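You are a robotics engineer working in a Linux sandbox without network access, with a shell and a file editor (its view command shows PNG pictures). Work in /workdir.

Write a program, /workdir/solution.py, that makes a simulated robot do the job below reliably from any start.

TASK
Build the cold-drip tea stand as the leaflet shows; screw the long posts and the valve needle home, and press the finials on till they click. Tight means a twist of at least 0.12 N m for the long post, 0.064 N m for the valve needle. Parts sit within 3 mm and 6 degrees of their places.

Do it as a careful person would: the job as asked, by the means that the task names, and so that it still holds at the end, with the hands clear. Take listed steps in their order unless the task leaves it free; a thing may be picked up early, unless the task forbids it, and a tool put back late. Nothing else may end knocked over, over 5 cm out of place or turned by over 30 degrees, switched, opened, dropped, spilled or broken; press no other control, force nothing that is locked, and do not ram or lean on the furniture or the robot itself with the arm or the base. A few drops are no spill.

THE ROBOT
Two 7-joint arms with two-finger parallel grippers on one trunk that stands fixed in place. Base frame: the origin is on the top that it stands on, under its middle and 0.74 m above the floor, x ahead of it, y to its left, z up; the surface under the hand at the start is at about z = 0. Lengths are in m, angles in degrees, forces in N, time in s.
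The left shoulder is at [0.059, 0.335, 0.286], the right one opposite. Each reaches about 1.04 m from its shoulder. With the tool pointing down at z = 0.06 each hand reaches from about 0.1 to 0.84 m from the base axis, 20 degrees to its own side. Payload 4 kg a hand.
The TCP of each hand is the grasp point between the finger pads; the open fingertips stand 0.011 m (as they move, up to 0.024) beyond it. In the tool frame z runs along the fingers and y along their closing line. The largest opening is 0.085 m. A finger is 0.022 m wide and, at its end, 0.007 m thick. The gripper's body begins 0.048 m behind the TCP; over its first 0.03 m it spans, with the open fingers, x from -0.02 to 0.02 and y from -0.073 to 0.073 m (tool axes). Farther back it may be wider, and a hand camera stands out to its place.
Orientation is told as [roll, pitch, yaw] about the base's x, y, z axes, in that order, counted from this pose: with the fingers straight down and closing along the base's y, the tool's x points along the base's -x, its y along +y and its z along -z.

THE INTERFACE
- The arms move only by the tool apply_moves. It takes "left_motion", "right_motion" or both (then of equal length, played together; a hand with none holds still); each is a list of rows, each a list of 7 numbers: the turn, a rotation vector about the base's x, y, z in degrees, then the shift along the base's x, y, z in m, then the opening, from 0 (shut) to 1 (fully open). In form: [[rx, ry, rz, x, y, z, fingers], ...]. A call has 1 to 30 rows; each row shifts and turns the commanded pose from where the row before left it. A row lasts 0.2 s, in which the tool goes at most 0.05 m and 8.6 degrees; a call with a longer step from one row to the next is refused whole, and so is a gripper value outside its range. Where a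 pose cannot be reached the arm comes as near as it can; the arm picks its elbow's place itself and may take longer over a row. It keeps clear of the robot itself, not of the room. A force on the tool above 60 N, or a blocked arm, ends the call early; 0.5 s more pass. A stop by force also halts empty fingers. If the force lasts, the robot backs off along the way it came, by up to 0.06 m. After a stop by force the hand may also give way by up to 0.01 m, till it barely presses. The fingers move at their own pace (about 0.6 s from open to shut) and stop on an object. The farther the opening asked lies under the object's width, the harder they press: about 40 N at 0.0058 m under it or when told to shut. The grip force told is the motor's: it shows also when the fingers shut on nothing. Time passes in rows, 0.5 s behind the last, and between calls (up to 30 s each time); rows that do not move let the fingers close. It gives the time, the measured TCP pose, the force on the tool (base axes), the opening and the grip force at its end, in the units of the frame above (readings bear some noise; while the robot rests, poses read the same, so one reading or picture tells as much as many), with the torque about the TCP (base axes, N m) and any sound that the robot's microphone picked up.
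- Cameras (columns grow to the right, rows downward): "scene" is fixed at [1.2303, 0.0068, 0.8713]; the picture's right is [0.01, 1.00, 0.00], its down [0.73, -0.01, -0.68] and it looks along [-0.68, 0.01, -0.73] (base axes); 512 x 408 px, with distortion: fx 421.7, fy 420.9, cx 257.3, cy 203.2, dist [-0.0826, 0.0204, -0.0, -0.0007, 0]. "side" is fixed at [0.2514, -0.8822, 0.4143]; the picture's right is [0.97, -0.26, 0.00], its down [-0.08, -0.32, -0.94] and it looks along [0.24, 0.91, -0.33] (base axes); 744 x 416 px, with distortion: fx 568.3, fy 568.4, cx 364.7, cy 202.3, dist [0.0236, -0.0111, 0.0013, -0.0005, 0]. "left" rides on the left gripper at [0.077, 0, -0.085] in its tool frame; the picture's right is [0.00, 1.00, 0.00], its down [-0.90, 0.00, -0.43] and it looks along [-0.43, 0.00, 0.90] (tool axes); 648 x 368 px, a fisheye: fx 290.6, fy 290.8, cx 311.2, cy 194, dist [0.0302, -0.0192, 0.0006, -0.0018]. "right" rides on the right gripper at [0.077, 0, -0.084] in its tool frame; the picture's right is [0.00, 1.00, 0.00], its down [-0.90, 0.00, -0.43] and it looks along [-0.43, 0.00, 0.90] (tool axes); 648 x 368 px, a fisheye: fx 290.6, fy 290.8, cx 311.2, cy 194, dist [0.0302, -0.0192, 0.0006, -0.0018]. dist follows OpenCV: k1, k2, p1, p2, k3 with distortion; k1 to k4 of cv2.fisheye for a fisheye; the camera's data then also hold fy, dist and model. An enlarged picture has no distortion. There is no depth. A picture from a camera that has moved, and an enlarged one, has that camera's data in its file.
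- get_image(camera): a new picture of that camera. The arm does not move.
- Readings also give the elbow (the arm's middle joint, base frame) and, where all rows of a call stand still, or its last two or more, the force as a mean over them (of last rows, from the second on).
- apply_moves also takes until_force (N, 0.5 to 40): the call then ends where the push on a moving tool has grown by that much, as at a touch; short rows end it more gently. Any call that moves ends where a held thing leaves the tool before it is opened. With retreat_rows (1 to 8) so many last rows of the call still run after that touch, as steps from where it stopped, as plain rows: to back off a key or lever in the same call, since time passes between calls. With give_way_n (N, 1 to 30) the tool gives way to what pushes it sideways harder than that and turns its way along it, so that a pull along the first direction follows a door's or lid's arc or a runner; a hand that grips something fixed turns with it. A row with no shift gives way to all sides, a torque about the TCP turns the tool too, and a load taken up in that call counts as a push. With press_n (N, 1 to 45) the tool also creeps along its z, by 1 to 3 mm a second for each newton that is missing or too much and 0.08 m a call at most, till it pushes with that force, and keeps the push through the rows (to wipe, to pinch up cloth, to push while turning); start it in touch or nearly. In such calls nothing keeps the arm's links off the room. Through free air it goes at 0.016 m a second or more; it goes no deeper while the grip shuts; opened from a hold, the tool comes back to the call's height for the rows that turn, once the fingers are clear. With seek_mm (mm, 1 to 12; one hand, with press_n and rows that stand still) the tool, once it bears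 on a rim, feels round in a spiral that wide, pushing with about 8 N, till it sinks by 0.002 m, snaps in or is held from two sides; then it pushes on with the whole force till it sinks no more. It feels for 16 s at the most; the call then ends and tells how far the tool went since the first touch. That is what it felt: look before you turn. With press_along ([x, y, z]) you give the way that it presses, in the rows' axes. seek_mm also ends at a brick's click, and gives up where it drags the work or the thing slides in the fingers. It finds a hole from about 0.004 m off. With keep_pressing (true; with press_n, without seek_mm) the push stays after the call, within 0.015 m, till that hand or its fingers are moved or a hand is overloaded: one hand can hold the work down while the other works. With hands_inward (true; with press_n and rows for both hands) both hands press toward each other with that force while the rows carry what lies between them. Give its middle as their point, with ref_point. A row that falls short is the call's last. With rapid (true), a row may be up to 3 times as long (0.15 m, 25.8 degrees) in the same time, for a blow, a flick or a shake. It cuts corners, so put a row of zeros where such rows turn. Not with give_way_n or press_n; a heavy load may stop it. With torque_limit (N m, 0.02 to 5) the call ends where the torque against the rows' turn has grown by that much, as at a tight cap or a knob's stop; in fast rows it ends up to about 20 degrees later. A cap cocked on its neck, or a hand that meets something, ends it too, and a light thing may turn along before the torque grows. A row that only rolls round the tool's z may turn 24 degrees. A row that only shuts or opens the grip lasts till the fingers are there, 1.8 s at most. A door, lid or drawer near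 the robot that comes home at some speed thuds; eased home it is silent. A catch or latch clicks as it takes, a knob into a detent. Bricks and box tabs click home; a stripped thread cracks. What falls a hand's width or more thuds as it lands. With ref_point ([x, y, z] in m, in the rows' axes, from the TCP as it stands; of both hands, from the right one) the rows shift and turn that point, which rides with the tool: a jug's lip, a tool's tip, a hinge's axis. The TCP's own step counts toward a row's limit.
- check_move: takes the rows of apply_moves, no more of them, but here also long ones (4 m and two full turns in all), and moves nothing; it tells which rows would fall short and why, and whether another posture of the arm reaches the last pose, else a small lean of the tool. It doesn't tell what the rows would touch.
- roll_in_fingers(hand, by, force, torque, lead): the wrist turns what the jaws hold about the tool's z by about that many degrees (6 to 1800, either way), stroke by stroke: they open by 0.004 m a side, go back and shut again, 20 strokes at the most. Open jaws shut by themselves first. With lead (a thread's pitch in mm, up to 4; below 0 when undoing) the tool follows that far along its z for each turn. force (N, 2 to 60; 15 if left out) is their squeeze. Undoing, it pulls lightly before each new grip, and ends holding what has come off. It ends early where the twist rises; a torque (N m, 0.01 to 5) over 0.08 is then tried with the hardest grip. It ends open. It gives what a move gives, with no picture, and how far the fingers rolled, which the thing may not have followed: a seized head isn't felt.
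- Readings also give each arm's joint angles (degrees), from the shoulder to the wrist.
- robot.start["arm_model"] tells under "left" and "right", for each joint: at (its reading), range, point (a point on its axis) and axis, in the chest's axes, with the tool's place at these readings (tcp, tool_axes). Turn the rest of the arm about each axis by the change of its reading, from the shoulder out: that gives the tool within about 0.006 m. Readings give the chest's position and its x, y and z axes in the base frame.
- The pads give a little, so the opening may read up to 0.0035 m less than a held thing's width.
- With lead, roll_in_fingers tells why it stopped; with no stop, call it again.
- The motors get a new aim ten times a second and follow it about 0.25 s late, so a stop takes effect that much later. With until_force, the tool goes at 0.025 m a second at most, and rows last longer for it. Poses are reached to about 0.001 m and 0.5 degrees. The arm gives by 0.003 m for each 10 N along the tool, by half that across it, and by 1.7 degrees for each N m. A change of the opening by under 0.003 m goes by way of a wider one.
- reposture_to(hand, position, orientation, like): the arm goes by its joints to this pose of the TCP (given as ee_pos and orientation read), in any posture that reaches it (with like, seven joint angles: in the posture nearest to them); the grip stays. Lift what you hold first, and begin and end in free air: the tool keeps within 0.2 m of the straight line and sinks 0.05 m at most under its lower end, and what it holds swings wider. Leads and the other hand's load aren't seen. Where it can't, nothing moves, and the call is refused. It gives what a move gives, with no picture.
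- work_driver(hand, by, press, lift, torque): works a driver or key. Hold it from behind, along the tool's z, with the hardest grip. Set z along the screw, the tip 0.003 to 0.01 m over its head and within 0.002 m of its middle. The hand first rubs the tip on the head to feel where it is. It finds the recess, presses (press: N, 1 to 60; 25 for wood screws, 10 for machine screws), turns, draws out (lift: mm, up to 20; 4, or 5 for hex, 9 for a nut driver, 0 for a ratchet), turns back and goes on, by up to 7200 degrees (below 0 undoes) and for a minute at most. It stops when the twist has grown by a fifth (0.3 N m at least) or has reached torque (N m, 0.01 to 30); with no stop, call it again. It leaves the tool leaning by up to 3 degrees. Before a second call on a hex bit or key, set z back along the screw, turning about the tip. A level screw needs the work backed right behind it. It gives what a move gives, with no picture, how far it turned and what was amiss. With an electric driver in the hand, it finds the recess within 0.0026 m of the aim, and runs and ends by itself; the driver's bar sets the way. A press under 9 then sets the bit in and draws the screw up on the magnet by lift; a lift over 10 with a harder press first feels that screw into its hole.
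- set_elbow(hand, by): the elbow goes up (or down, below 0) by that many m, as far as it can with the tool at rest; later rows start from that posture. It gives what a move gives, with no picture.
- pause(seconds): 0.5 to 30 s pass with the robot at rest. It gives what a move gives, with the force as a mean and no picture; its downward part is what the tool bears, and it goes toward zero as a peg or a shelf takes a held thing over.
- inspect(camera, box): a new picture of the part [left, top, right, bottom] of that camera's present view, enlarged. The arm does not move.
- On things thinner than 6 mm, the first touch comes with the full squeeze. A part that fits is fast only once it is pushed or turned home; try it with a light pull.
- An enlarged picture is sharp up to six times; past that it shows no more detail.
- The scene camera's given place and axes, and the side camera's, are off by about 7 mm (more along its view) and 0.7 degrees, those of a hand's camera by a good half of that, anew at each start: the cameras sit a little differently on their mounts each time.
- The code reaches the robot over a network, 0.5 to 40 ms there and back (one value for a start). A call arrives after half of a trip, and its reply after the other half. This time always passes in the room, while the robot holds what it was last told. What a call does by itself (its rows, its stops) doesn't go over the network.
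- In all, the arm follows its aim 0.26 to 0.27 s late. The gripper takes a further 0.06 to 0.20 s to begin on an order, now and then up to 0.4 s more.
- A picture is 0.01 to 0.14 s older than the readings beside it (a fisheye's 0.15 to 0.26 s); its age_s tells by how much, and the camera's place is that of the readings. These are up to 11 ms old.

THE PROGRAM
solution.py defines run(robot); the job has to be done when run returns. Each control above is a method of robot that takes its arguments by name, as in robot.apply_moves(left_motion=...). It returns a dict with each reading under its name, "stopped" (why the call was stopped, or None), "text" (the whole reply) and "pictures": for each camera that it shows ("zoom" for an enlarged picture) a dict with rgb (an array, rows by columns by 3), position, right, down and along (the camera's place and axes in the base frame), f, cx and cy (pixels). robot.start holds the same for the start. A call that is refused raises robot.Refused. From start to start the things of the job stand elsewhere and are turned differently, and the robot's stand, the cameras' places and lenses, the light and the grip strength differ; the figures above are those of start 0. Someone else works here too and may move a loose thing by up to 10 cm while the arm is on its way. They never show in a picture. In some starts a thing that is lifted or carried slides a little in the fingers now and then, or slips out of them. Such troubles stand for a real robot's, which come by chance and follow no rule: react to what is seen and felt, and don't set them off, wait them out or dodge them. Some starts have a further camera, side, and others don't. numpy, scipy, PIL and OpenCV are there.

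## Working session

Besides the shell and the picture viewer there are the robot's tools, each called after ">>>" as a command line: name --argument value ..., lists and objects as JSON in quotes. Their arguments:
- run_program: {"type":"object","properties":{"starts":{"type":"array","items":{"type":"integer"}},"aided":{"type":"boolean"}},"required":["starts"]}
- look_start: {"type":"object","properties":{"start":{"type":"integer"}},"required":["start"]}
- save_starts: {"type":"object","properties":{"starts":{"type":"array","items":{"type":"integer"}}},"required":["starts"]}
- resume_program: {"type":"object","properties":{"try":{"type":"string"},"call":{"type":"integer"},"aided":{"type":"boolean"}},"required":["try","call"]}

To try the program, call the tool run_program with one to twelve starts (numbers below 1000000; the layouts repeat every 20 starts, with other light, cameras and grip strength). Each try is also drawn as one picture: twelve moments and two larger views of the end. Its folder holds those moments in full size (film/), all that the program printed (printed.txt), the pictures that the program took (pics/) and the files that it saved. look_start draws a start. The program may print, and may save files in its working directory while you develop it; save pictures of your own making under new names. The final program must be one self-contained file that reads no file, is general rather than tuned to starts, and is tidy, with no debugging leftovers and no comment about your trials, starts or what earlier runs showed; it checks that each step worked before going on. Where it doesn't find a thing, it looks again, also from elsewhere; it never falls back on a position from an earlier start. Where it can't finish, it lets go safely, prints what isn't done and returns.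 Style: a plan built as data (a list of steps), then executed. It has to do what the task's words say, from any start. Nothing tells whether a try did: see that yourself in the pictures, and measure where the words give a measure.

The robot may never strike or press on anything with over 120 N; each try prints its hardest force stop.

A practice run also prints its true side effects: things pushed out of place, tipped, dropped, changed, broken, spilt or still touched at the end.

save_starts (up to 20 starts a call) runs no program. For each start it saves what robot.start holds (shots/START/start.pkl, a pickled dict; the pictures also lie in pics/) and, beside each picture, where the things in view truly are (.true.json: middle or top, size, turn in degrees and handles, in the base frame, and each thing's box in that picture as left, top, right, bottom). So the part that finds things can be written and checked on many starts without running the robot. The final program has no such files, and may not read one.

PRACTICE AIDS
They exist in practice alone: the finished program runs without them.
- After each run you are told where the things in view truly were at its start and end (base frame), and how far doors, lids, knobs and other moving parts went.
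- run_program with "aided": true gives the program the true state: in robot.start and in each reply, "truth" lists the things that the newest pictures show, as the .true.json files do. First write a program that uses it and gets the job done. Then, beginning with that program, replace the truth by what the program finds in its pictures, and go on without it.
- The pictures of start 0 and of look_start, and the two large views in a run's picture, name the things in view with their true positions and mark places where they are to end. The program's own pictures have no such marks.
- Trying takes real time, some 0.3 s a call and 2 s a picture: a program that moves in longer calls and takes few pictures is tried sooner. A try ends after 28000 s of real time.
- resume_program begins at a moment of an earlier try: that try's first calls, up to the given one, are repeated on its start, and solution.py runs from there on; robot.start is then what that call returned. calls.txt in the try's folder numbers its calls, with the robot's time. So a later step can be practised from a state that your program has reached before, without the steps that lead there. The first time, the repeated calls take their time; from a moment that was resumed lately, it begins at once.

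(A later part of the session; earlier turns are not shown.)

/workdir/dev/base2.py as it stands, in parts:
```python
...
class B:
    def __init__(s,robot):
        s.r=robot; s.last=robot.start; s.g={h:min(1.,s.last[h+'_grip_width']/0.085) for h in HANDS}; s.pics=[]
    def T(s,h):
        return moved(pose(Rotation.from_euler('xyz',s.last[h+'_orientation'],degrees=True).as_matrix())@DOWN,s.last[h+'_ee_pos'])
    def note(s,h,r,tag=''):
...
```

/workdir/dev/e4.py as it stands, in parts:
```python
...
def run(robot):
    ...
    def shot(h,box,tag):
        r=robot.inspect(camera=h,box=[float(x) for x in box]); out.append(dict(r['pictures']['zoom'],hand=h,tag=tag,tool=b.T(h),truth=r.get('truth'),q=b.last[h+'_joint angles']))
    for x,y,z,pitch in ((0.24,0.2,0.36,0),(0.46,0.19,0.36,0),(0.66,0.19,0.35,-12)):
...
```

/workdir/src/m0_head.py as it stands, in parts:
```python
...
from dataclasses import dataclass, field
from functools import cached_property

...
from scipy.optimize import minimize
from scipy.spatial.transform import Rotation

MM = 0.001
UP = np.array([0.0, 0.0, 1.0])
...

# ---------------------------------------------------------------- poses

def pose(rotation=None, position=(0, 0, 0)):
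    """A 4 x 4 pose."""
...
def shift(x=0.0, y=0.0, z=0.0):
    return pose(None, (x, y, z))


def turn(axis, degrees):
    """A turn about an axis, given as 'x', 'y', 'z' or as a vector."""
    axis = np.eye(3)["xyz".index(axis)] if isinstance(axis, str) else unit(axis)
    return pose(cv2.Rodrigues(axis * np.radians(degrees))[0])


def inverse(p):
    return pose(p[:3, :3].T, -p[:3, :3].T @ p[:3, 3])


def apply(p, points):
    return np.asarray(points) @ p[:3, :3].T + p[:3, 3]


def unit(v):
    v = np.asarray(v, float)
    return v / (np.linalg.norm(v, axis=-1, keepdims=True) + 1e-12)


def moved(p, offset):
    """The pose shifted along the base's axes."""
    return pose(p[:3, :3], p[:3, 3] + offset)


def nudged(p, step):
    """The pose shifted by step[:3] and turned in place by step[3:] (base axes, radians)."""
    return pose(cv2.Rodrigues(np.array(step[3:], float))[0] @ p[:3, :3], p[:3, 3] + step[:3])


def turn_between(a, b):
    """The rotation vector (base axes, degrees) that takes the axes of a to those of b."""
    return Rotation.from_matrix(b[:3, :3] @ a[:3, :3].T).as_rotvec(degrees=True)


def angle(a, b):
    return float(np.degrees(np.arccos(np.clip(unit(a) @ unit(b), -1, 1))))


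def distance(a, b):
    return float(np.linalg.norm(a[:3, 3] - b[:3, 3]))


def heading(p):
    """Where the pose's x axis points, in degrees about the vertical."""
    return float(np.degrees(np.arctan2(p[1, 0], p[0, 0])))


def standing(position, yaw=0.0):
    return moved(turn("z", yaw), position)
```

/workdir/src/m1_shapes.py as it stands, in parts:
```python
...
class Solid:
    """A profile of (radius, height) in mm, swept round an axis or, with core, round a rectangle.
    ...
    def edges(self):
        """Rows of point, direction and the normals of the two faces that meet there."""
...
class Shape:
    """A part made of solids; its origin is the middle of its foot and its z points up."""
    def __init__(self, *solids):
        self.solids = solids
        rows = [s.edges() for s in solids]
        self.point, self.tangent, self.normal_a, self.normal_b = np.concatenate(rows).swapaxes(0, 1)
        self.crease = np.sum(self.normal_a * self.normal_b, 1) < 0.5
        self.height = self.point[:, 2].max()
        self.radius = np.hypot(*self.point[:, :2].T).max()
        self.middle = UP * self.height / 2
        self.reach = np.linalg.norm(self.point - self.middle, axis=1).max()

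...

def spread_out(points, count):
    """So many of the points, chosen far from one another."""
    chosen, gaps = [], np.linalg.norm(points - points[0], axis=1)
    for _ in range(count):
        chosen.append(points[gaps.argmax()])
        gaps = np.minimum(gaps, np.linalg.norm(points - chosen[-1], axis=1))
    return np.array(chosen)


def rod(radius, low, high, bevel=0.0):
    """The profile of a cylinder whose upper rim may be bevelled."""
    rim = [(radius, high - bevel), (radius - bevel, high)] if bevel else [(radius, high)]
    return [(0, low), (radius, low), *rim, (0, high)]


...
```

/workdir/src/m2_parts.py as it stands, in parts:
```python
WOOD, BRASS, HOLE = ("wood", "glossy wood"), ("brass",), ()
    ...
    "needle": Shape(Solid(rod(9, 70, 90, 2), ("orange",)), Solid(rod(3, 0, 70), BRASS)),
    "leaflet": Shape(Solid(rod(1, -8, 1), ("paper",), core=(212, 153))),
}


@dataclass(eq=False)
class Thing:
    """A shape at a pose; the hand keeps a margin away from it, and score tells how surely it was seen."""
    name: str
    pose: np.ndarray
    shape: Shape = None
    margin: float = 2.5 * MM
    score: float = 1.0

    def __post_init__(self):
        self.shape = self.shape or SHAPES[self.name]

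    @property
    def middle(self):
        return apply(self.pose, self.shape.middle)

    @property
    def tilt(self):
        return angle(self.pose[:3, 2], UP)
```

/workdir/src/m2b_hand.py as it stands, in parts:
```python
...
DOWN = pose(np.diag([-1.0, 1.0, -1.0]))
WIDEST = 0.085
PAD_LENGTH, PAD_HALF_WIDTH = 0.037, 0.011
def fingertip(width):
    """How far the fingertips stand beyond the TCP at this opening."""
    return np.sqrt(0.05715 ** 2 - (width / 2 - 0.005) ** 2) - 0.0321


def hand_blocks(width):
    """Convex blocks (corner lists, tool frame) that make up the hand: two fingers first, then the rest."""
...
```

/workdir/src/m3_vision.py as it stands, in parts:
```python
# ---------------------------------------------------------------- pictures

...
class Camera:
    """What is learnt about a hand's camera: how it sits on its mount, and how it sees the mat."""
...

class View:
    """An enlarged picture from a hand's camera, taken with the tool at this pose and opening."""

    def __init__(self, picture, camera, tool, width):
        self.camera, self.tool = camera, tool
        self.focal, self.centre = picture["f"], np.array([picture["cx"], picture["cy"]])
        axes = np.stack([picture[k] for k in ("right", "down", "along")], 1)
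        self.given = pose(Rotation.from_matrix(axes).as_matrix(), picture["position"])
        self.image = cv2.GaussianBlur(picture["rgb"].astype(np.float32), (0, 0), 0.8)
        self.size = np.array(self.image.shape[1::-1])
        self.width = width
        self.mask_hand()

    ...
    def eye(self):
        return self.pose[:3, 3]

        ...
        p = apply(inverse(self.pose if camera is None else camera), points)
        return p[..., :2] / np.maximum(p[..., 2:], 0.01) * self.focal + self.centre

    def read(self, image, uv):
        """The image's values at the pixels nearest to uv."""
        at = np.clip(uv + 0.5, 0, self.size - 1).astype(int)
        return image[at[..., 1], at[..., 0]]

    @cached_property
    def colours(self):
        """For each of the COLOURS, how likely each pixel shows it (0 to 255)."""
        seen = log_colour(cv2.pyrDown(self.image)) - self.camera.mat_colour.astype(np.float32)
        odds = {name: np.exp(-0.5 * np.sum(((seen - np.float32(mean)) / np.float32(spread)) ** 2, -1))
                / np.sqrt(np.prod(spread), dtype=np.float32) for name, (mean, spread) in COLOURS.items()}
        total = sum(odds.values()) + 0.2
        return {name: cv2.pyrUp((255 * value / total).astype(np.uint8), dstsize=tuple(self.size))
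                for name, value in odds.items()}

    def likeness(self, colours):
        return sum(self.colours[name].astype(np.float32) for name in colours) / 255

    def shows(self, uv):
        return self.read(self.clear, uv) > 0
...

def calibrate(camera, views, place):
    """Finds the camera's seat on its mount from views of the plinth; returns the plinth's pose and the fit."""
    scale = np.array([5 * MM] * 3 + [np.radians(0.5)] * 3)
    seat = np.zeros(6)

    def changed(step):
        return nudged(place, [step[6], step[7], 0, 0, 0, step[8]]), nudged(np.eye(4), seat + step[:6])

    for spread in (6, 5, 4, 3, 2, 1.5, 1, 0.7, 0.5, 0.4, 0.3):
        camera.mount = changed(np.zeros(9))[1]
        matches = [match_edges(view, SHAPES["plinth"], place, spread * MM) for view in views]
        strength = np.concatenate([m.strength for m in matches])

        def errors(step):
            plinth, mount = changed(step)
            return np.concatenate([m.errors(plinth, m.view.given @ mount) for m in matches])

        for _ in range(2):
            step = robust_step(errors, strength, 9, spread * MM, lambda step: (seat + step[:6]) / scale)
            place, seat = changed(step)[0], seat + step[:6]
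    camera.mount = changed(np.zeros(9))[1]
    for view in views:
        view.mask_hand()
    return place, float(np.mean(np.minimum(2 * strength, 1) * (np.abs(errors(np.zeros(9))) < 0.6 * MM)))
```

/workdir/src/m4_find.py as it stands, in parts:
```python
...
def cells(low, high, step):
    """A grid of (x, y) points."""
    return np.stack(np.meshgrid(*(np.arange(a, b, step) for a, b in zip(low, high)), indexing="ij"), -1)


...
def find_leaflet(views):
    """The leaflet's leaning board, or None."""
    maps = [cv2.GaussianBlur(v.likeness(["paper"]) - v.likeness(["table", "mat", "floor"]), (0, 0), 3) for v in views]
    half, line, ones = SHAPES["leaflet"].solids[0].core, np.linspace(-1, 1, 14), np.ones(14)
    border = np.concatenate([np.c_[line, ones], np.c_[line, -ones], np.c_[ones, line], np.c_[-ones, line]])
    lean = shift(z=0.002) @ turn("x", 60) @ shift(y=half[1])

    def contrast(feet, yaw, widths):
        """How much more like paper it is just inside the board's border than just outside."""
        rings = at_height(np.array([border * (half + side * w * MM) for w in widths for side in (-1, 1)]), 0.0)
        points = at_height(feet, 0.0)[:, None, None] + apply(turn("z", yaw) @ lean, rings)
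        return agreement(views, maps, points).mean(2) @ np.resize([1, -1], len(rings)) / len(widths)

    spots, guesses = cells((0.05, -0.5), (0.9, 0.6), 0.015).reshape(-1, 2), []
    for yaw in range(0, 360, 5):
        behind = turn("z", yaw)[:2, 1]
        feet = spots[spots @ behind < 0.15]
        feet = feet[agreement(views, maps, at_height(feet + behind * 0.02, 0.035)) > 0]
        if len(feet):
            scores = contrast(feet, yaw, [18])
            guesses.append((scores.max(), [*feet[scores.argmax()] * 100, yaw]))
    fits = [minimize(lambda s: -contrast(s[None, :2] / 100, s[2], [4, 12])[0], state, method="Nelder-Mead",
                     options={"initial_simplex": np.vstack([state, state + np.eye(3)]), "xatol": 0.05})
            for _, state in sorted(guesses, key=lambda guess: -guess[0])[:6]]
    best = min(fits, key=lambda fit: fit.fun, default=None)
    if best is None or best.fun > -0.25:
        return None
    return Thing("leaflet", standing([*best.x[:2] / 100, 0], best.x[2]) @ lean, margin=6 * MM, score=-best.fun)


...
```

```bash
cd /workdir; sed -i 's/scores = contrast(feet, yaw, \[18\])/scores = contrast(feet, yaw, [18, 60])/' src/m4_find.py
python3 - <<'E'
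s=open('src/m0_head.py').read()
s=s.replace("from functools import cached_property","from functools import cache, cached_property").replace("from scipy.spatial.transform","from scipy.spatial import ConvexHull\nfrom scipy.spatial.transform")
s=s.replace('''# ---------------------------------------------------------------- poses
''','''class Trouble(Exception):
    """Something went wrong that another attempt may mend."""


# ---------------------------------------------------------------- poses
''')
s=s.replace('''    return moved(turn("z", yaw), position)
''','''    return moved(turn("z", yaw), position)


def glide(start, goal, step=0.04):
    """Poses along the straight way from start to goal, one for each row."""
    spin = turn_between(start, goal)
    count = int(max(distance(start, goal) / step, np.linalg.norm(spin) / 8)) + 1
    return [nudged(start, np.r_[goal[:3, 3] - start[:3, 3], np.radians(spin)] * (k + 1) / count) for k in range(count)]
''')
open('src/m0_head.py','w').write(s)

s=open('src/m1_shapes.py').read()
s=s.replace('''        self.solids = solids
        rows = [s.edges() for s in solids]
        self.point, self.tangent, self.normal_a, self.normal_b = np.concatenate(rows).swapaxes(0, 1)
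''','''        self.solids = solids
        self.take_edges([solid.edges() for solid in solids])

    def take_edges(self, rows):
        self.edges = np.concatenate(rows)
        self.point, self.tangent, self.normal_a, self.normal_b = self.edges.swapaxes(0, 1)
''')
s=s.replace('''def spread_out(points, count):''','''class Assembly(Shape):
    """Shapes that are joined at fixed poses."""

    def __init__(self, members):
        self.members = [(shape, inverse(place)) for shape, place in members]
        self.take_edges([shape.edges @ place[:3, :3].T + np.outer([1, 0, 0, 0], place[:3, 3])
                         for shape, place in members])

    def gap(self, points, opaque=False):
        return np.min([shape.gap(apply(back, points), opaque) for shape, back in self.members], 0)


def thinned(points, spacing):
    """One of the points for each cube of that size."""
    return points[np.unique(np.round(points / spacing), axis=0, return_index=True)[1]]


def spread_out(points, count):''')
open('src/m1_shapes.py','w').write(s)

s=open('src/m2_parts.py').read()
s=s.replace('''    "leaflet": Shape(Solid(rod(1, -8, 1), ("paper",), core=(212, 153))),
}
''','''    "leaflet": Shape(Solid(rod(1, -8, 1), ("paper",), core=(212, 153))),
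    "table": Shape(Solid(rod(2, -200, 0), ("table",), core=(1200, 1200))),
    "pillar": Shape(Solid(rod(60, 0, 340), ("white",))),
    "mast": Shape(Solid(rod(60, 0, 700), ("steel",))),
    "joint": Shape(Solid([(0, -50), (35, -35), (50, 0), (35, 35), (0, 50)], ("white",))),
    "peg": Shape(Solid(rod(4, 0, 12), ("steel",))),
    "holder": Shape(Solid(rod(10, 0, 42), WOOD)),
}

# For each part, in mm: its width where it is gripped, the heights between which it has that width,
# and the height that the fingers must stay above as it is seated.
GRIPS = {
    "plinth": (68, 16, 19, 16.3),
    "shelf": (58, 0, 10, -3),
    "long post": (22, 0, 100, 30),
    "short post": (22, 0, 70, 20),
    "coaster": (58, 0, 12, 4),
    "beaker": (54, 0, 64, 10),
    "dripper": (54, 24, 50, 27),
    "strainer": (52, 36.5, 44.7, 37.5),
    "spreader": (14, 9, 23, 10.5),
    "finial": (22, 0, 13, 1.5),
    "tank": (56, 9, 75, 20),
    "lid": (56, 6, 16, 7.5),
    "needle": (18, 70, 88, 69),
}
''')
open('src/m2_parts.py','w').write(s)

s=open('src/m2b_hand.py').read()
s=s.rstrip('\n')+'''


@cache
def hand_cloud(millimetres):
    """Balls (x, y, z, radius) over the hand's surface at this opening."""
    balls = []
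    for k, block in enumerate(hand_blocks(millimetres * MM)):
        spacing, radius = (4 * MM, 0.0) if k < 2 else (9 * MM, 2 * MM) if k < 7 else (16 * MM, 5 * MM)
        shares = np.array([(i, j, 16 - i - j) for i in range(17) for j in range(17 - i)]) / 16
        faces = (shares @ block[ConvexHull(block).simplices]).reshape(-1, 3)
        points = thinned(np.concatenate([block, faces]), spacing)
        balls.append(np.c_[points, np.full(len(points), radius)])
    return np.concatenate(balls)


def tool_cloud(width, shape=None, held=None):
    """Balls over the hand and over a part that it holds at the pose held (in the tool's frame)."""
    hand = hand_cloud(round(width / MM))
    if shape is None:
        return hand
    points = apply(held, shape.hull)
    return np.concatenate([hand, np.c_[points, np.zeros(len(points))]])


'''
open('src/m2b_hand.py','w').write(s)
s=open('src/m1_shapes.py').read()
s=s.replace('''    @cached_property
    def swatches(self):''','''    @cached_property
    def hull(self):
        """A few points over the part's outside."""
        return thinned(self.point, 6 * MM)

    @cached_property
    def swatches(self):''')
open('src/m1_shapes.py','w').write(s)
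E
cat > src/m5_arm.py <<'E'
# ---------------------------------------------------------------- arms

class Kinematics:
    """One arm's joints, to foresee how it follows a path of its tool."""

    UPPER_ARM, FOREARM, HAND = 0.42, 0.315, 0.3095
    MARGINS = np.radians([10, 6, 10, 4, 10, 3, 12])

    def __init__(self, start, hand):
        model = start["arm_model"][hand]
        chest = pose(np.array(start["chest axes"]).T, start["chest position"])
        self.zero = np.radians(model["at"])
        self.limits = np.radians(model["range"])
        self.points = apply(chest, model["point"])
        self.shoulder = self.points[1]
        self.axes = unit(np.array(model["axis"]) @ chest[:3, :3].T)
        self.tool = chest @ pose(Rotation.from_matrix(np.array(model["tool_axes"]).T).as_matrix(), model["tcp"])
        self.twists = np.zeros((7, 4, 4))
        self.twists[:, :3, :3] = np.cross(np.eye(3), self.axes[:, None])
        self.twists[:, :3, 3] = np.cross(self.points, self.axes)
        self.squares = self.twists @ self.twists

    def forward(self, joints):
        """The tool's pose, and a point on and the direction of each joint's axis."""
        q = (joints - self.zero)[:, None, None]
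        links = np.eye(4) + np.sin(q) * self.twists + (1 - np.cos(q)) * self.squares
        for k in range(1, 7):
            links[k] = links[k - 1] @ links[k]
        points = np.einsum("kij,kj->ki", links[:, :3, :3], self.points) + links[:, :3, 3]
        return links[6] @ self.tool, points, np.einsum("kij,kj->ki", links[:, :3, :3], self.axes)

    def step(self, joints, goal):
        """The least change of the joints towards goal, and how far off the tool was."""
        tool, points, axes = self.forward(joints)
        spin = goal[:3, :3] @ tool[:3, :3].T
        error = np.r_[goal[:3, 3] - tool[:3, 3], 0.15 * (spin - spin.T)[[2, 0, 1], [1, 2, 0]]]
        slopes = np.c_[np.cross(axes, tool[:3, 3] - points), 0.3 * axes].T
        return slopes.T @ np.linalg.solve(slopes @ slopes.T + 1e-4 * np.eye(6), error), np.linalg.norm(error)

    def trace(self, joints, path):
        """The joints at each pose of the path, or None if the arm would not get through."""
        low = np.minimum(self.limits[:, 0] + self.MARGINS, joints - 0.02)
        high = np.maximum(self.limits[:, 1] - self.MARGINS, joints + 0.02)
        postures = []
        for goal in path:
            for _ in range(4):
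                change, error = self.step(joints, goal)
                joints = joints + change
                if error < 0.01:
                    break
            if error > 0.01 or np.any(joints < low) or np.any(joints > high):
                return None
            postures.append(joints)
        return postures

    def bones(self, joints):
        """Points along the arm's middle line, from the upper arm to the back of the hand."""
        tool, points, _ = self.forward(joints)
        chain = [points[2], points[3], points[4], points[5], apply(tool, [0, 0, -0.2])]
        return np.concatenate([np.linspace(a, b, 4)[1:] for a, b in itertools.pairwise(chain)])

    def strain(self, tool):
        """How hard it is for the arm to hold its tool so; infinite where it cannot."""
        to_wrist = tool[:3, 3] - self.HAND * tool[:3, 2] - self.shoulder
        span = np.linalg.norm(to_wrist)
        if not 0.26 < span < 0.727:
            return np.inf
        out = to_wrist / span
        along = (self.UPPER_ARM ** 2 - self.FOREARM ** 2 + span ** 2) / (2 * span)
        elbow = along * out + np.sqrt(self.UPPER_ARM ** 2 - along ** 2) * unit(UP - out[2] * out)
        bend = angle(to_wrist - elbow, tool[:3, 2])
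        if bend > 114:
            return np.inf
        return 25 * max(span - 0.68, 0.3 - span, 0) + max(bend - 104, 0) / 8 + span


class Arm:
    """One arm with its hand and camera; aim is the pose that it was last told, tool the one it measures."""

    def __init__(self, robot, hand):
        self.robot, self.hand = robot, hand
        self.side = 1 if hand == "left" else -1
        self.model, self.camera, self.lens = Kinematics(robot.start, hand), Camera(), robot.start["pictures"][hand]
        self.read(robot.start)
        self.aim, self.opening = self.tool, WIDEST
        self.lens_pose = inverse(self.tool) @ camera_pose(self.lens)
        self.load = self.held = None
        self.home = moved(turn("z", 180 + 18 * self.side) @ DOWN, self.model.shoulder + [0.33, 0.12 * self.side, 0.115])
        self.home_joints = None

    def read(self, reply):
        def reading(name):
            return reply[f"{self.hand}_{name}"]

        axes = Rotation.from_euler("xyz", reading("orientation"), degrees=True).as_matrix()
        self.tool = pose(axes, reading("ee_pos")) @ DOWN
        self.joints = np.radians(reading("joint angles"))
        self.width, self.force = reading("grip_width"), np.array(reading("force"))
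        self.reply = reply

    def cloud(self):
        return tool_cloud(self.width, self.load.shape, self.held) if self.load else tool_cloud(self.width)

    def motion(self, path):
        """The rows for a path, as the argument of apply_moves or check_move."""
        opening = min(self.opening / WIDEST, 1)
        return {f"{self.hand}_motion": [np.r_[turn_between(a, b), b[:3, 3] - a[:3, 3], opening].tolist()
                                        for a, b in itertools.pairwise([self.aim, *path])]}

    def can_follow(self, path):
        """Asks the robot whether it reaches every pose of the path."""
        every = len(path) // 29 + 1
        return "fall short" not in self.robot.check_move(**self.motion([*path[every - 1:-1:every], path[-1]]))["text"]

    def follow(self, path, **options):
        """Moves through the poses, one a row; returns why the robot stopped early, or None."""
        for first in range(0, len(path), 30):
            piece = path[first:first + 30]
            self.read(self.robot.apply_moves(**self.motion(piece), **options))
            stopped = self.reply["stopped"]
            astray = distance(self.tool, piece[-1]) > 0.006 or np.linalg.norm(turn_between(self.tool, piece[-1])) > 3
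            self.aim = self.tool if stopped or astray or "press_n" in options else piece[-1]
            self.check_load()
            if stopped or (astray and "press_n" not in options):
                return stopped or "it fell short"
        return None

    def travel(self, path):
        """Follows a path through free air, and comes to rest."""
        stopped = self.follow([*path, path[-1]])
        if stopped:
            raise Trouble(f"the {self.hand} arm did not get through ({stopped})")

    def creep(self, *goals, force=4.0, step=0.005):
        """Goes slowly through the goals till it feels a push; returns whether it did."""
        path = [p for a, b in itertools.pairwise([self.aim, *goals]) for p in glide(a, b, step)]
        return bool(self.follow(path, until_force=force))

    def press(self, force, rows=5, **options):
        """Pushes straight down with that force."""
        return self.follow([self.aim] * rows, press_n=force, press_along=[0, 0, -1], **options)

    def set_opening(self, width):
        self.opening = width
        self.follow([self.aim] * 2)

    def let_go(self, width):
        self.load = None
        self.set_opening(width)

    def check_load(self):
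        """Notices when the fingers have shut on nothing."""
        if self.load and self.width < GRIPS[self.load.name][0] * MM - 0.007:
            self.load.score, self.load = 0.0, None
            raise Trouble("it slipped out of the fingers")

    def screw(self, degrees, twist, pitch):
        """Turns what is between the fingers; returns how far, and whether the twist was reached."""
        self.load = None
        self.read(self.robot.roll_in_fingers(hand=self.hand, by=degrees, torque=twist, lead=pitch))
        self.aim, self.opening = self.tool, self.width
        return self.reply["fingers rolled"], "rose to the torque" in (self.reply["stopped"] or "")

    def unwind(self):
        """At home, goes back to the posture that the arm first had there."""
        if self.home_joints is None:
            self.home_joints = self.joints
        elif np.abs(self.joints - self.home_joints).max() > np.radians(25):
            angles = Rotation.from_matrix((self.home @ DOWN)[:3, :3]).as_euler("xyz", degrees=True)
            self.read(self.robot.reposture_to(hand=self.hand, position=self.home[:3, 3].tolist(),
                                              orientation=angles.tolist(), like=np.degrees(self.home_joints).tolist()))
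            self.aim = self.home

    def look(self, point, radius):
        """An enlarged picture of what lies within radius of the point."""
        seen = apply(inverse(self.tool @ self.lens_pose), point)
        focal, size = self.lens["f"], np.array(self.lens["rgb"].shape[1::-1])
        half = np.clip(focal * np.arctan(radius / np.linalg.norm(seen)), 60, 200)
        centre = unit(seen[:2]) * np.radians(angle(seen, UP)) * focal + [self.lens["cx"], self.lens["cy"]]
        centre = np.clip(centre, [half, 30], size - [half, 30])
        extent = np.minimum(half, np.minimum(centre, size - centre))
        reply = self.robot.inspect(camera=self.hand, box=np.r_[centre - extent, centre + extent].tolist())
        return View(reply["pictures"]["zoom"], self.camera, self.tool, self.width)


E
cat > src/m6_ways.py <<'E'
# ---------------------------------------------------------------- ways and grasps

STANDOFF = 0.065
CRUISE = 0.15
ASIDE = 0.04


def cheapest(options, *surcharges):
    """Yields the options, given as (cost, option), by rising cost; surcharges are worked out only as needed."""
    heap = sorted((cost, k, 0, option) for k, (cost, option) in enumerate(options) if cost < np.inf)
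    while heap:
        cost, k, stage, option = heapq.heappop(heap)
        if stage == len(surcharges):
            yield cost, option
            continue
        cost += surcharges[stage](option)
        if cost < np.inf:
            heapq.heappush(heap, (cost, k, stage + 1, option))


def column(foot, height, step=0.02):
    """Poses from height above foot down to it."""
    return [moved(foot, UP * z) for z in np.linspace(height, 0, int(height / step) + 2)]


def ways(start, goal, cruise):
    """Paths from start to goal that rise, cross over and come down, the plainest first."""
    a, b = start[:3, 3], goal[:3, 3]
    swing = unit(np.cross(start[:3, 2], goal[:3, 2])) * np.radians(angle(start[:3, 2], goal[:3, 2]))
    twist = heading(inverse(nudged(start, np.r_[0, 0, 0, swing])) @ goal)
    across, near = unit(np.cross(UP, b - a)), np.linalg.norm((b - a)[:2]) < 0.08
    levels = [0.0] * int(near) + [cruise] + [z for z in (0.24, 0.3, 0.36, 0.42, 0.48) if z > cruise + 0.02] + [0.0]
    bends = [(0, 1, 0), (0.35, 1, 0), (0, 0.65, 0), (0.35, 0.65, 0), (0.3, 0.7, 0.15), (0.3, 0.7, -0.15)]
    for level, (first, last, aside), spin in itertools.product(levels, bends, (twist, twist - 360 * np.sign(twist))):
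        vias = [(np.maximum(a + s * (b - a), [-np.inf, -np.inf, level]) + aside * across, s) for s in (first, last)]
        path, degrees = [], abs(spin) + np.degrees(np.linalg.norm(swing))
        for (p, s), (q, t) in itertools.pairwise([(a, 0), *vias, (b, 1)]):
            count = int(np.ceil(max(np.linalg.norm(q - p) / 0.04, degrees * (t - s) / 8) - 1e-6))
            for share in np.linspace(0, 1, count + 1)[bool(not path):] if count else ():
                done = s + share * (t - s)
                path.append(nudged(start @ turn("z", spin * done), np.r_[p + share * (q - p) - a, swing * done]))
        yield spin, path or [goal]


class Room:
    """The things that an arm has to keep clear of."""

    FAR = 0.02

    def __init__(self, things):
        self.things = things
        corners = [apply(thing.pose, thing.shape.hull) for thing in things]
        self.low = np.array([c.min(0) - t.margin for c, t in zip(corners, things)]) - 1.5 * self.FAR
        self.high = np.array([c.max(0) + t.margin for c, t in zip(corners, things)]) + 1.5 * self.FAR

    def gaps(self, points, radii, extra=0.0):
        """For each thing near the balls: how much room is left between them and it."""
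        points, radii = points.reshape(-1, 3), np.broadcast_to(radii, points.shape[:-1]).ravel()
        low, high = self.low - extra, self.high + extra
        for k in np.flatnonzero(np.all((low < points.max(0)) & (high > points.min(0)), 1)):
            thing, near = self.things[k], np.flatnonzero(points[:, 2] < high[k, 2])
            near = near[np.all((points[near] > low[k]) & (points[near] < high[k]), 1)]
            if len(near):
                yield np.min(thing.shape.gap(apply(inverse(thing.pose), points[near])) - radii[near]) - thing.margin

    def clearance(self, poses, cloud):
        return list(self.gaps(np.array([apply(p, cloud[:, :3]) for p in poses]), cloud[:, 3]))

    def crowding(self, poses, cloud):
        """A cost that grows as the cloud, at these poses, comes near to things; infinite if it meets one."""
        gaps = np.array(self.clearance(poses, cloud))
        return np.inf if np.any(gaps < 0) else np.sum(np.maximum(1 - gaps / 0.015, 0) ** 2)

    def route(self, model, joints, start, goal, cloud, then=(), accept=None):
        """A free path to goal from which the arm can go on through the poses then, and its last joints."""
        cruise = CRUISE - min(np.min(cloud[:, :3] @ p[2, :3]) for p in (start, goal))
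        ends = [min(self.clearance([p], cloud), default=self.FAR) - 2 * MM for p in (start, goal)]
        stuck = {}
        for spin, path in ways(start, goal, cruise):
            if stuck.get(spin, 0) > 7:
                continue
            postures = model.trace(joints, [*path, *then])
            if postures is None:
                stuck[spin] = stuck.get(spin, 0) + 1
            elif self.passes(model, [start, *path], postures, cloud, ends) and (not accept or accept([*path, *then])):
                return path, postures[-1]
        return None

    def passes(self, model, path, postures, cloud, ends):
        """Whether hand and arm keep a safe gap all along; near the ends the gap there is enough."""
        points = np.array([apply(p, cloud[:, :3]) for p in path])
        points = np.concatenate([points, (points[1:] + points[:-1]) / 2])
        safe = 0.015
        for end, gap in zip((points[0], points[len(path) - 1]), ends):
            safe = np.minimum(safe, gap + 0.2 * np.linalg.norm(points - end, axis=2))
        bones = np.array([model.bones(joints) for joints in postures[::2] + postures[-1:]])
        return (all(gap > 0 for gap in self.gaps(points, cloud[:, 3] + safe))
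                and all(gap > 0 for gap in self.gaps(bones, 0.055, extra=0.04)))


@dataclass
class Grasp:
    """A way to take a part: its pose (spun to suit), its pose in the tool's frame, and the fingers' opening."""
    place: np.ndarray
    held: np.ndarray
    opening: float
    tilt: float

    @property
    def tool(self):
        return self.place @ inverse(self.held)


def grasps(part, tilts, floor, seating=True):
    """Yields (cost, Grasp) for hands that lean by the tilts from the part's axis, from all sides."""
    width, low, high, lowest = np.array(GRIPS[part.name]) * MM
    tip, shape = fingertip(width), part.shape
    band = UP * np.linspace(low, high, 24)[:, None]
    tips = np.array([(x, y * (width / 2 + 7 * MM), tip) for x in (-PAD_HALF_WIDTH, PAD_HALF_WIDTH) for y in (-1, 1)])
    for tilt in tilts:
        axes = turn("y", tilt) @ DOWN
        tcp = np.insert(cells((-0.012, low - 0.02), (0.0121, high + 0.03), 0.0005).reshape(-1, 2)[::3], 1, 0, 1)
        tcp -= (tip - 0.008) * axes[:3, 2]
        on_pad = (band - tcp[:, None]) @ axes[:3, :3]
        touching = (np.abs(on_pad[..., 0]) < PAD_HALF_WIDTH - 2 * MM) & (np.abs(on_pad[..., 2] - tip + 0.016) < 0.016)
        contact = touching.mean(1) * (high - low)
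        corners = tcp[:, None] + tips @ axes[:3, :3].T
        fits = (contact > min(4 * MM, 0.6 * (high - low))) & (np.min(shape.hull @ axes[:3, 2]) - tcp @ axes[:3, 2] > -0.043)
        if seating:
            fits &= corners[..., 2].min(1) > lowest
        off_centre = np.sum(touching * np.abs(on_pad[..., 0]), 1) / (touching.sum(1) + 1e-6)
        at_tips = np.sum(touching * (on_pad[..., 2] > tip - 3 * MM), 1) / (touching.sum(1) + 1e-6)
        merit = np.minimum(contact / min(0.028, high - low), 1) - 25 * off_centre - 0.3 * at_tips + tcp[:, 2]
        for spin in range(0, 360, 180 if part.name == "shelf" else 15):
            place = part.pose @ turn("z", spin)
            tool = place @ axes
            heights = corners @ place[2, :3] + place[2, 3]
            score = np.where(fits & (heights.min(1) > floor + 1.5 * MM), merit, -np.inf)
            best, lean = score.argmax(), angle(tool[:3, 2], -UP)
            if score[best] > -np.inf and lean < 58:
                for spare in (0.018, 0.01):
                    cost = lean / 20 + 2 * (1 - min(score[best], 1)) + 2 * abs(tool[2, 1]) + 0.7 * (spare < 0.015)
                    yield cost, Grasp(place, inverse(moved(axes, tcp[best])), min(width + spare, WIDEST), tilt)


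def viewpoints(arm, target, reach, azimuth):
    """Yields (cost, tool pose) from which the hand's camera sees the target from about that far and that side."""
    outward = unit((target - arm.model.shoulder) * [1, 1, 0])
    for lean, spin, extra in itertools.product((0, 15, -15, 30, 45), (0, 25, -25, 50, -50), (0, 0.06, 0.15)):
        axes = turn(np.cross(outward, UP), lean) @ turn("z", azimuth + spin) @ DOWN
        tool = shift(*target) @ axes @ shift(-0.04, 0, 0.085 - reach - extra)
        yield abs(lean) / 20 + abs(spin) / 30 + extra * 12 + arm.model.strain(tool), tool


E
python3 - <<'E'
s=open('/workdir/src/m3_vision.py').read()
s=s.replace('''class View:
''','''def camera_pose(picture):
    axes = np.stack([picture[k] for k in ("right", "down", "along")], 1)
    return pose(Rotation.from_matrix(axes).as_matrix(), picture["position"])


class View:
''').replace('''        axes = np.stack([picture[k] for k in ("right", "down", "along")], 1)
        self.given = pose(Rotation.from_matrix(axes).as_matrix(), picture["position"])
''','''        self.given = camera_pose(picture)
''').replace("\n\n\n\n\ndef calibrate","\n\n\ndef calibrate")
open('/workdir/src/m3_vision.py','w').write(s)
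E
grep -n "fingers rolled" -r runs/009_start0/printed.txt | head -3; python3 - <<'E'
import pickle
for i in (0,3,7,12):
    s=pickle.load(open(f'/workdir/shots/{i}/start.pkl','rb'))
    print([s[k] for k in ('left_ee_pos','right_ee_pos','left_orientation','right_orientation','left_joint angles','right_joint angles','chest position')], s['arm_model']['right']['axis'][6], s['arm_model']['right']['point'][1])
E
```

```text
[[0.4178, 0.192, 0.332], [0.4288, -0.1668, 0.2896], [0.0, 0.0, 0.0], [0.0, 0.0, 0.0], [-7.6, 13.2, -36.2, 89.5, 7.9, 79.8, 150.7], [-3.9, 17.9, -37.0, 92.4, 11.1, 73.5, 145.0], [-0.0001, 0.0001, 0.2857]] [0.0, -0.0001, 1.0] [0.0596, -0.3354, 0.0]
[[0.4432, 0.1219, 0.2567], [0.4884, -0.2385, 0.3165], [0.0, 0.0, 0.0], [0.0, 0.0, 0.0], [1.6, 24.8, -39.2, 90.5, 16.4, 70.5, 136.3], [-26.6, 30.2, -64.0, 81.7, 27.0, 84.6, 143.3], [-0.0, -0.0001, 0.2859]] [-0.0007, -0.0005, 1.0] [0.0576, -0.3348, 0.0]
[[0.4385, 0.1395, 0.2805], [0.4855, -0.2441, 0.319], [0.0, 0.0, 0.0], [0.0, 0.0, 0.0], [2.0, 20.9, -34.6, 89.9, 12.2, 73.1, 141.6], [-21.9, 24.8, -51.1, 82.2, 19.2, 82.0, 150.8], [-0.0001, 0.0001, 0.2858]] [-0.0001, 0.0001, 1.0] [0.058, -0.335, 0.0]
[[0.4539, 0.0733, 0.3602], [0.449, -0.3065, 0.3161], [0.0, -0.1, 0.0], [0.0, 0.0, -0.1], [19.0, 23.4, -22.8, 69.0, 8.9, 89.2, 139.8], [-47.5, 36.1, -88.0, 90.3, 36.1, 88.6, 138.9], [-0.0, 0.0001, 0.2857]] [-0.0005, -0.0003, 1.0] [0.056, -0.3336, 0.0]
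```

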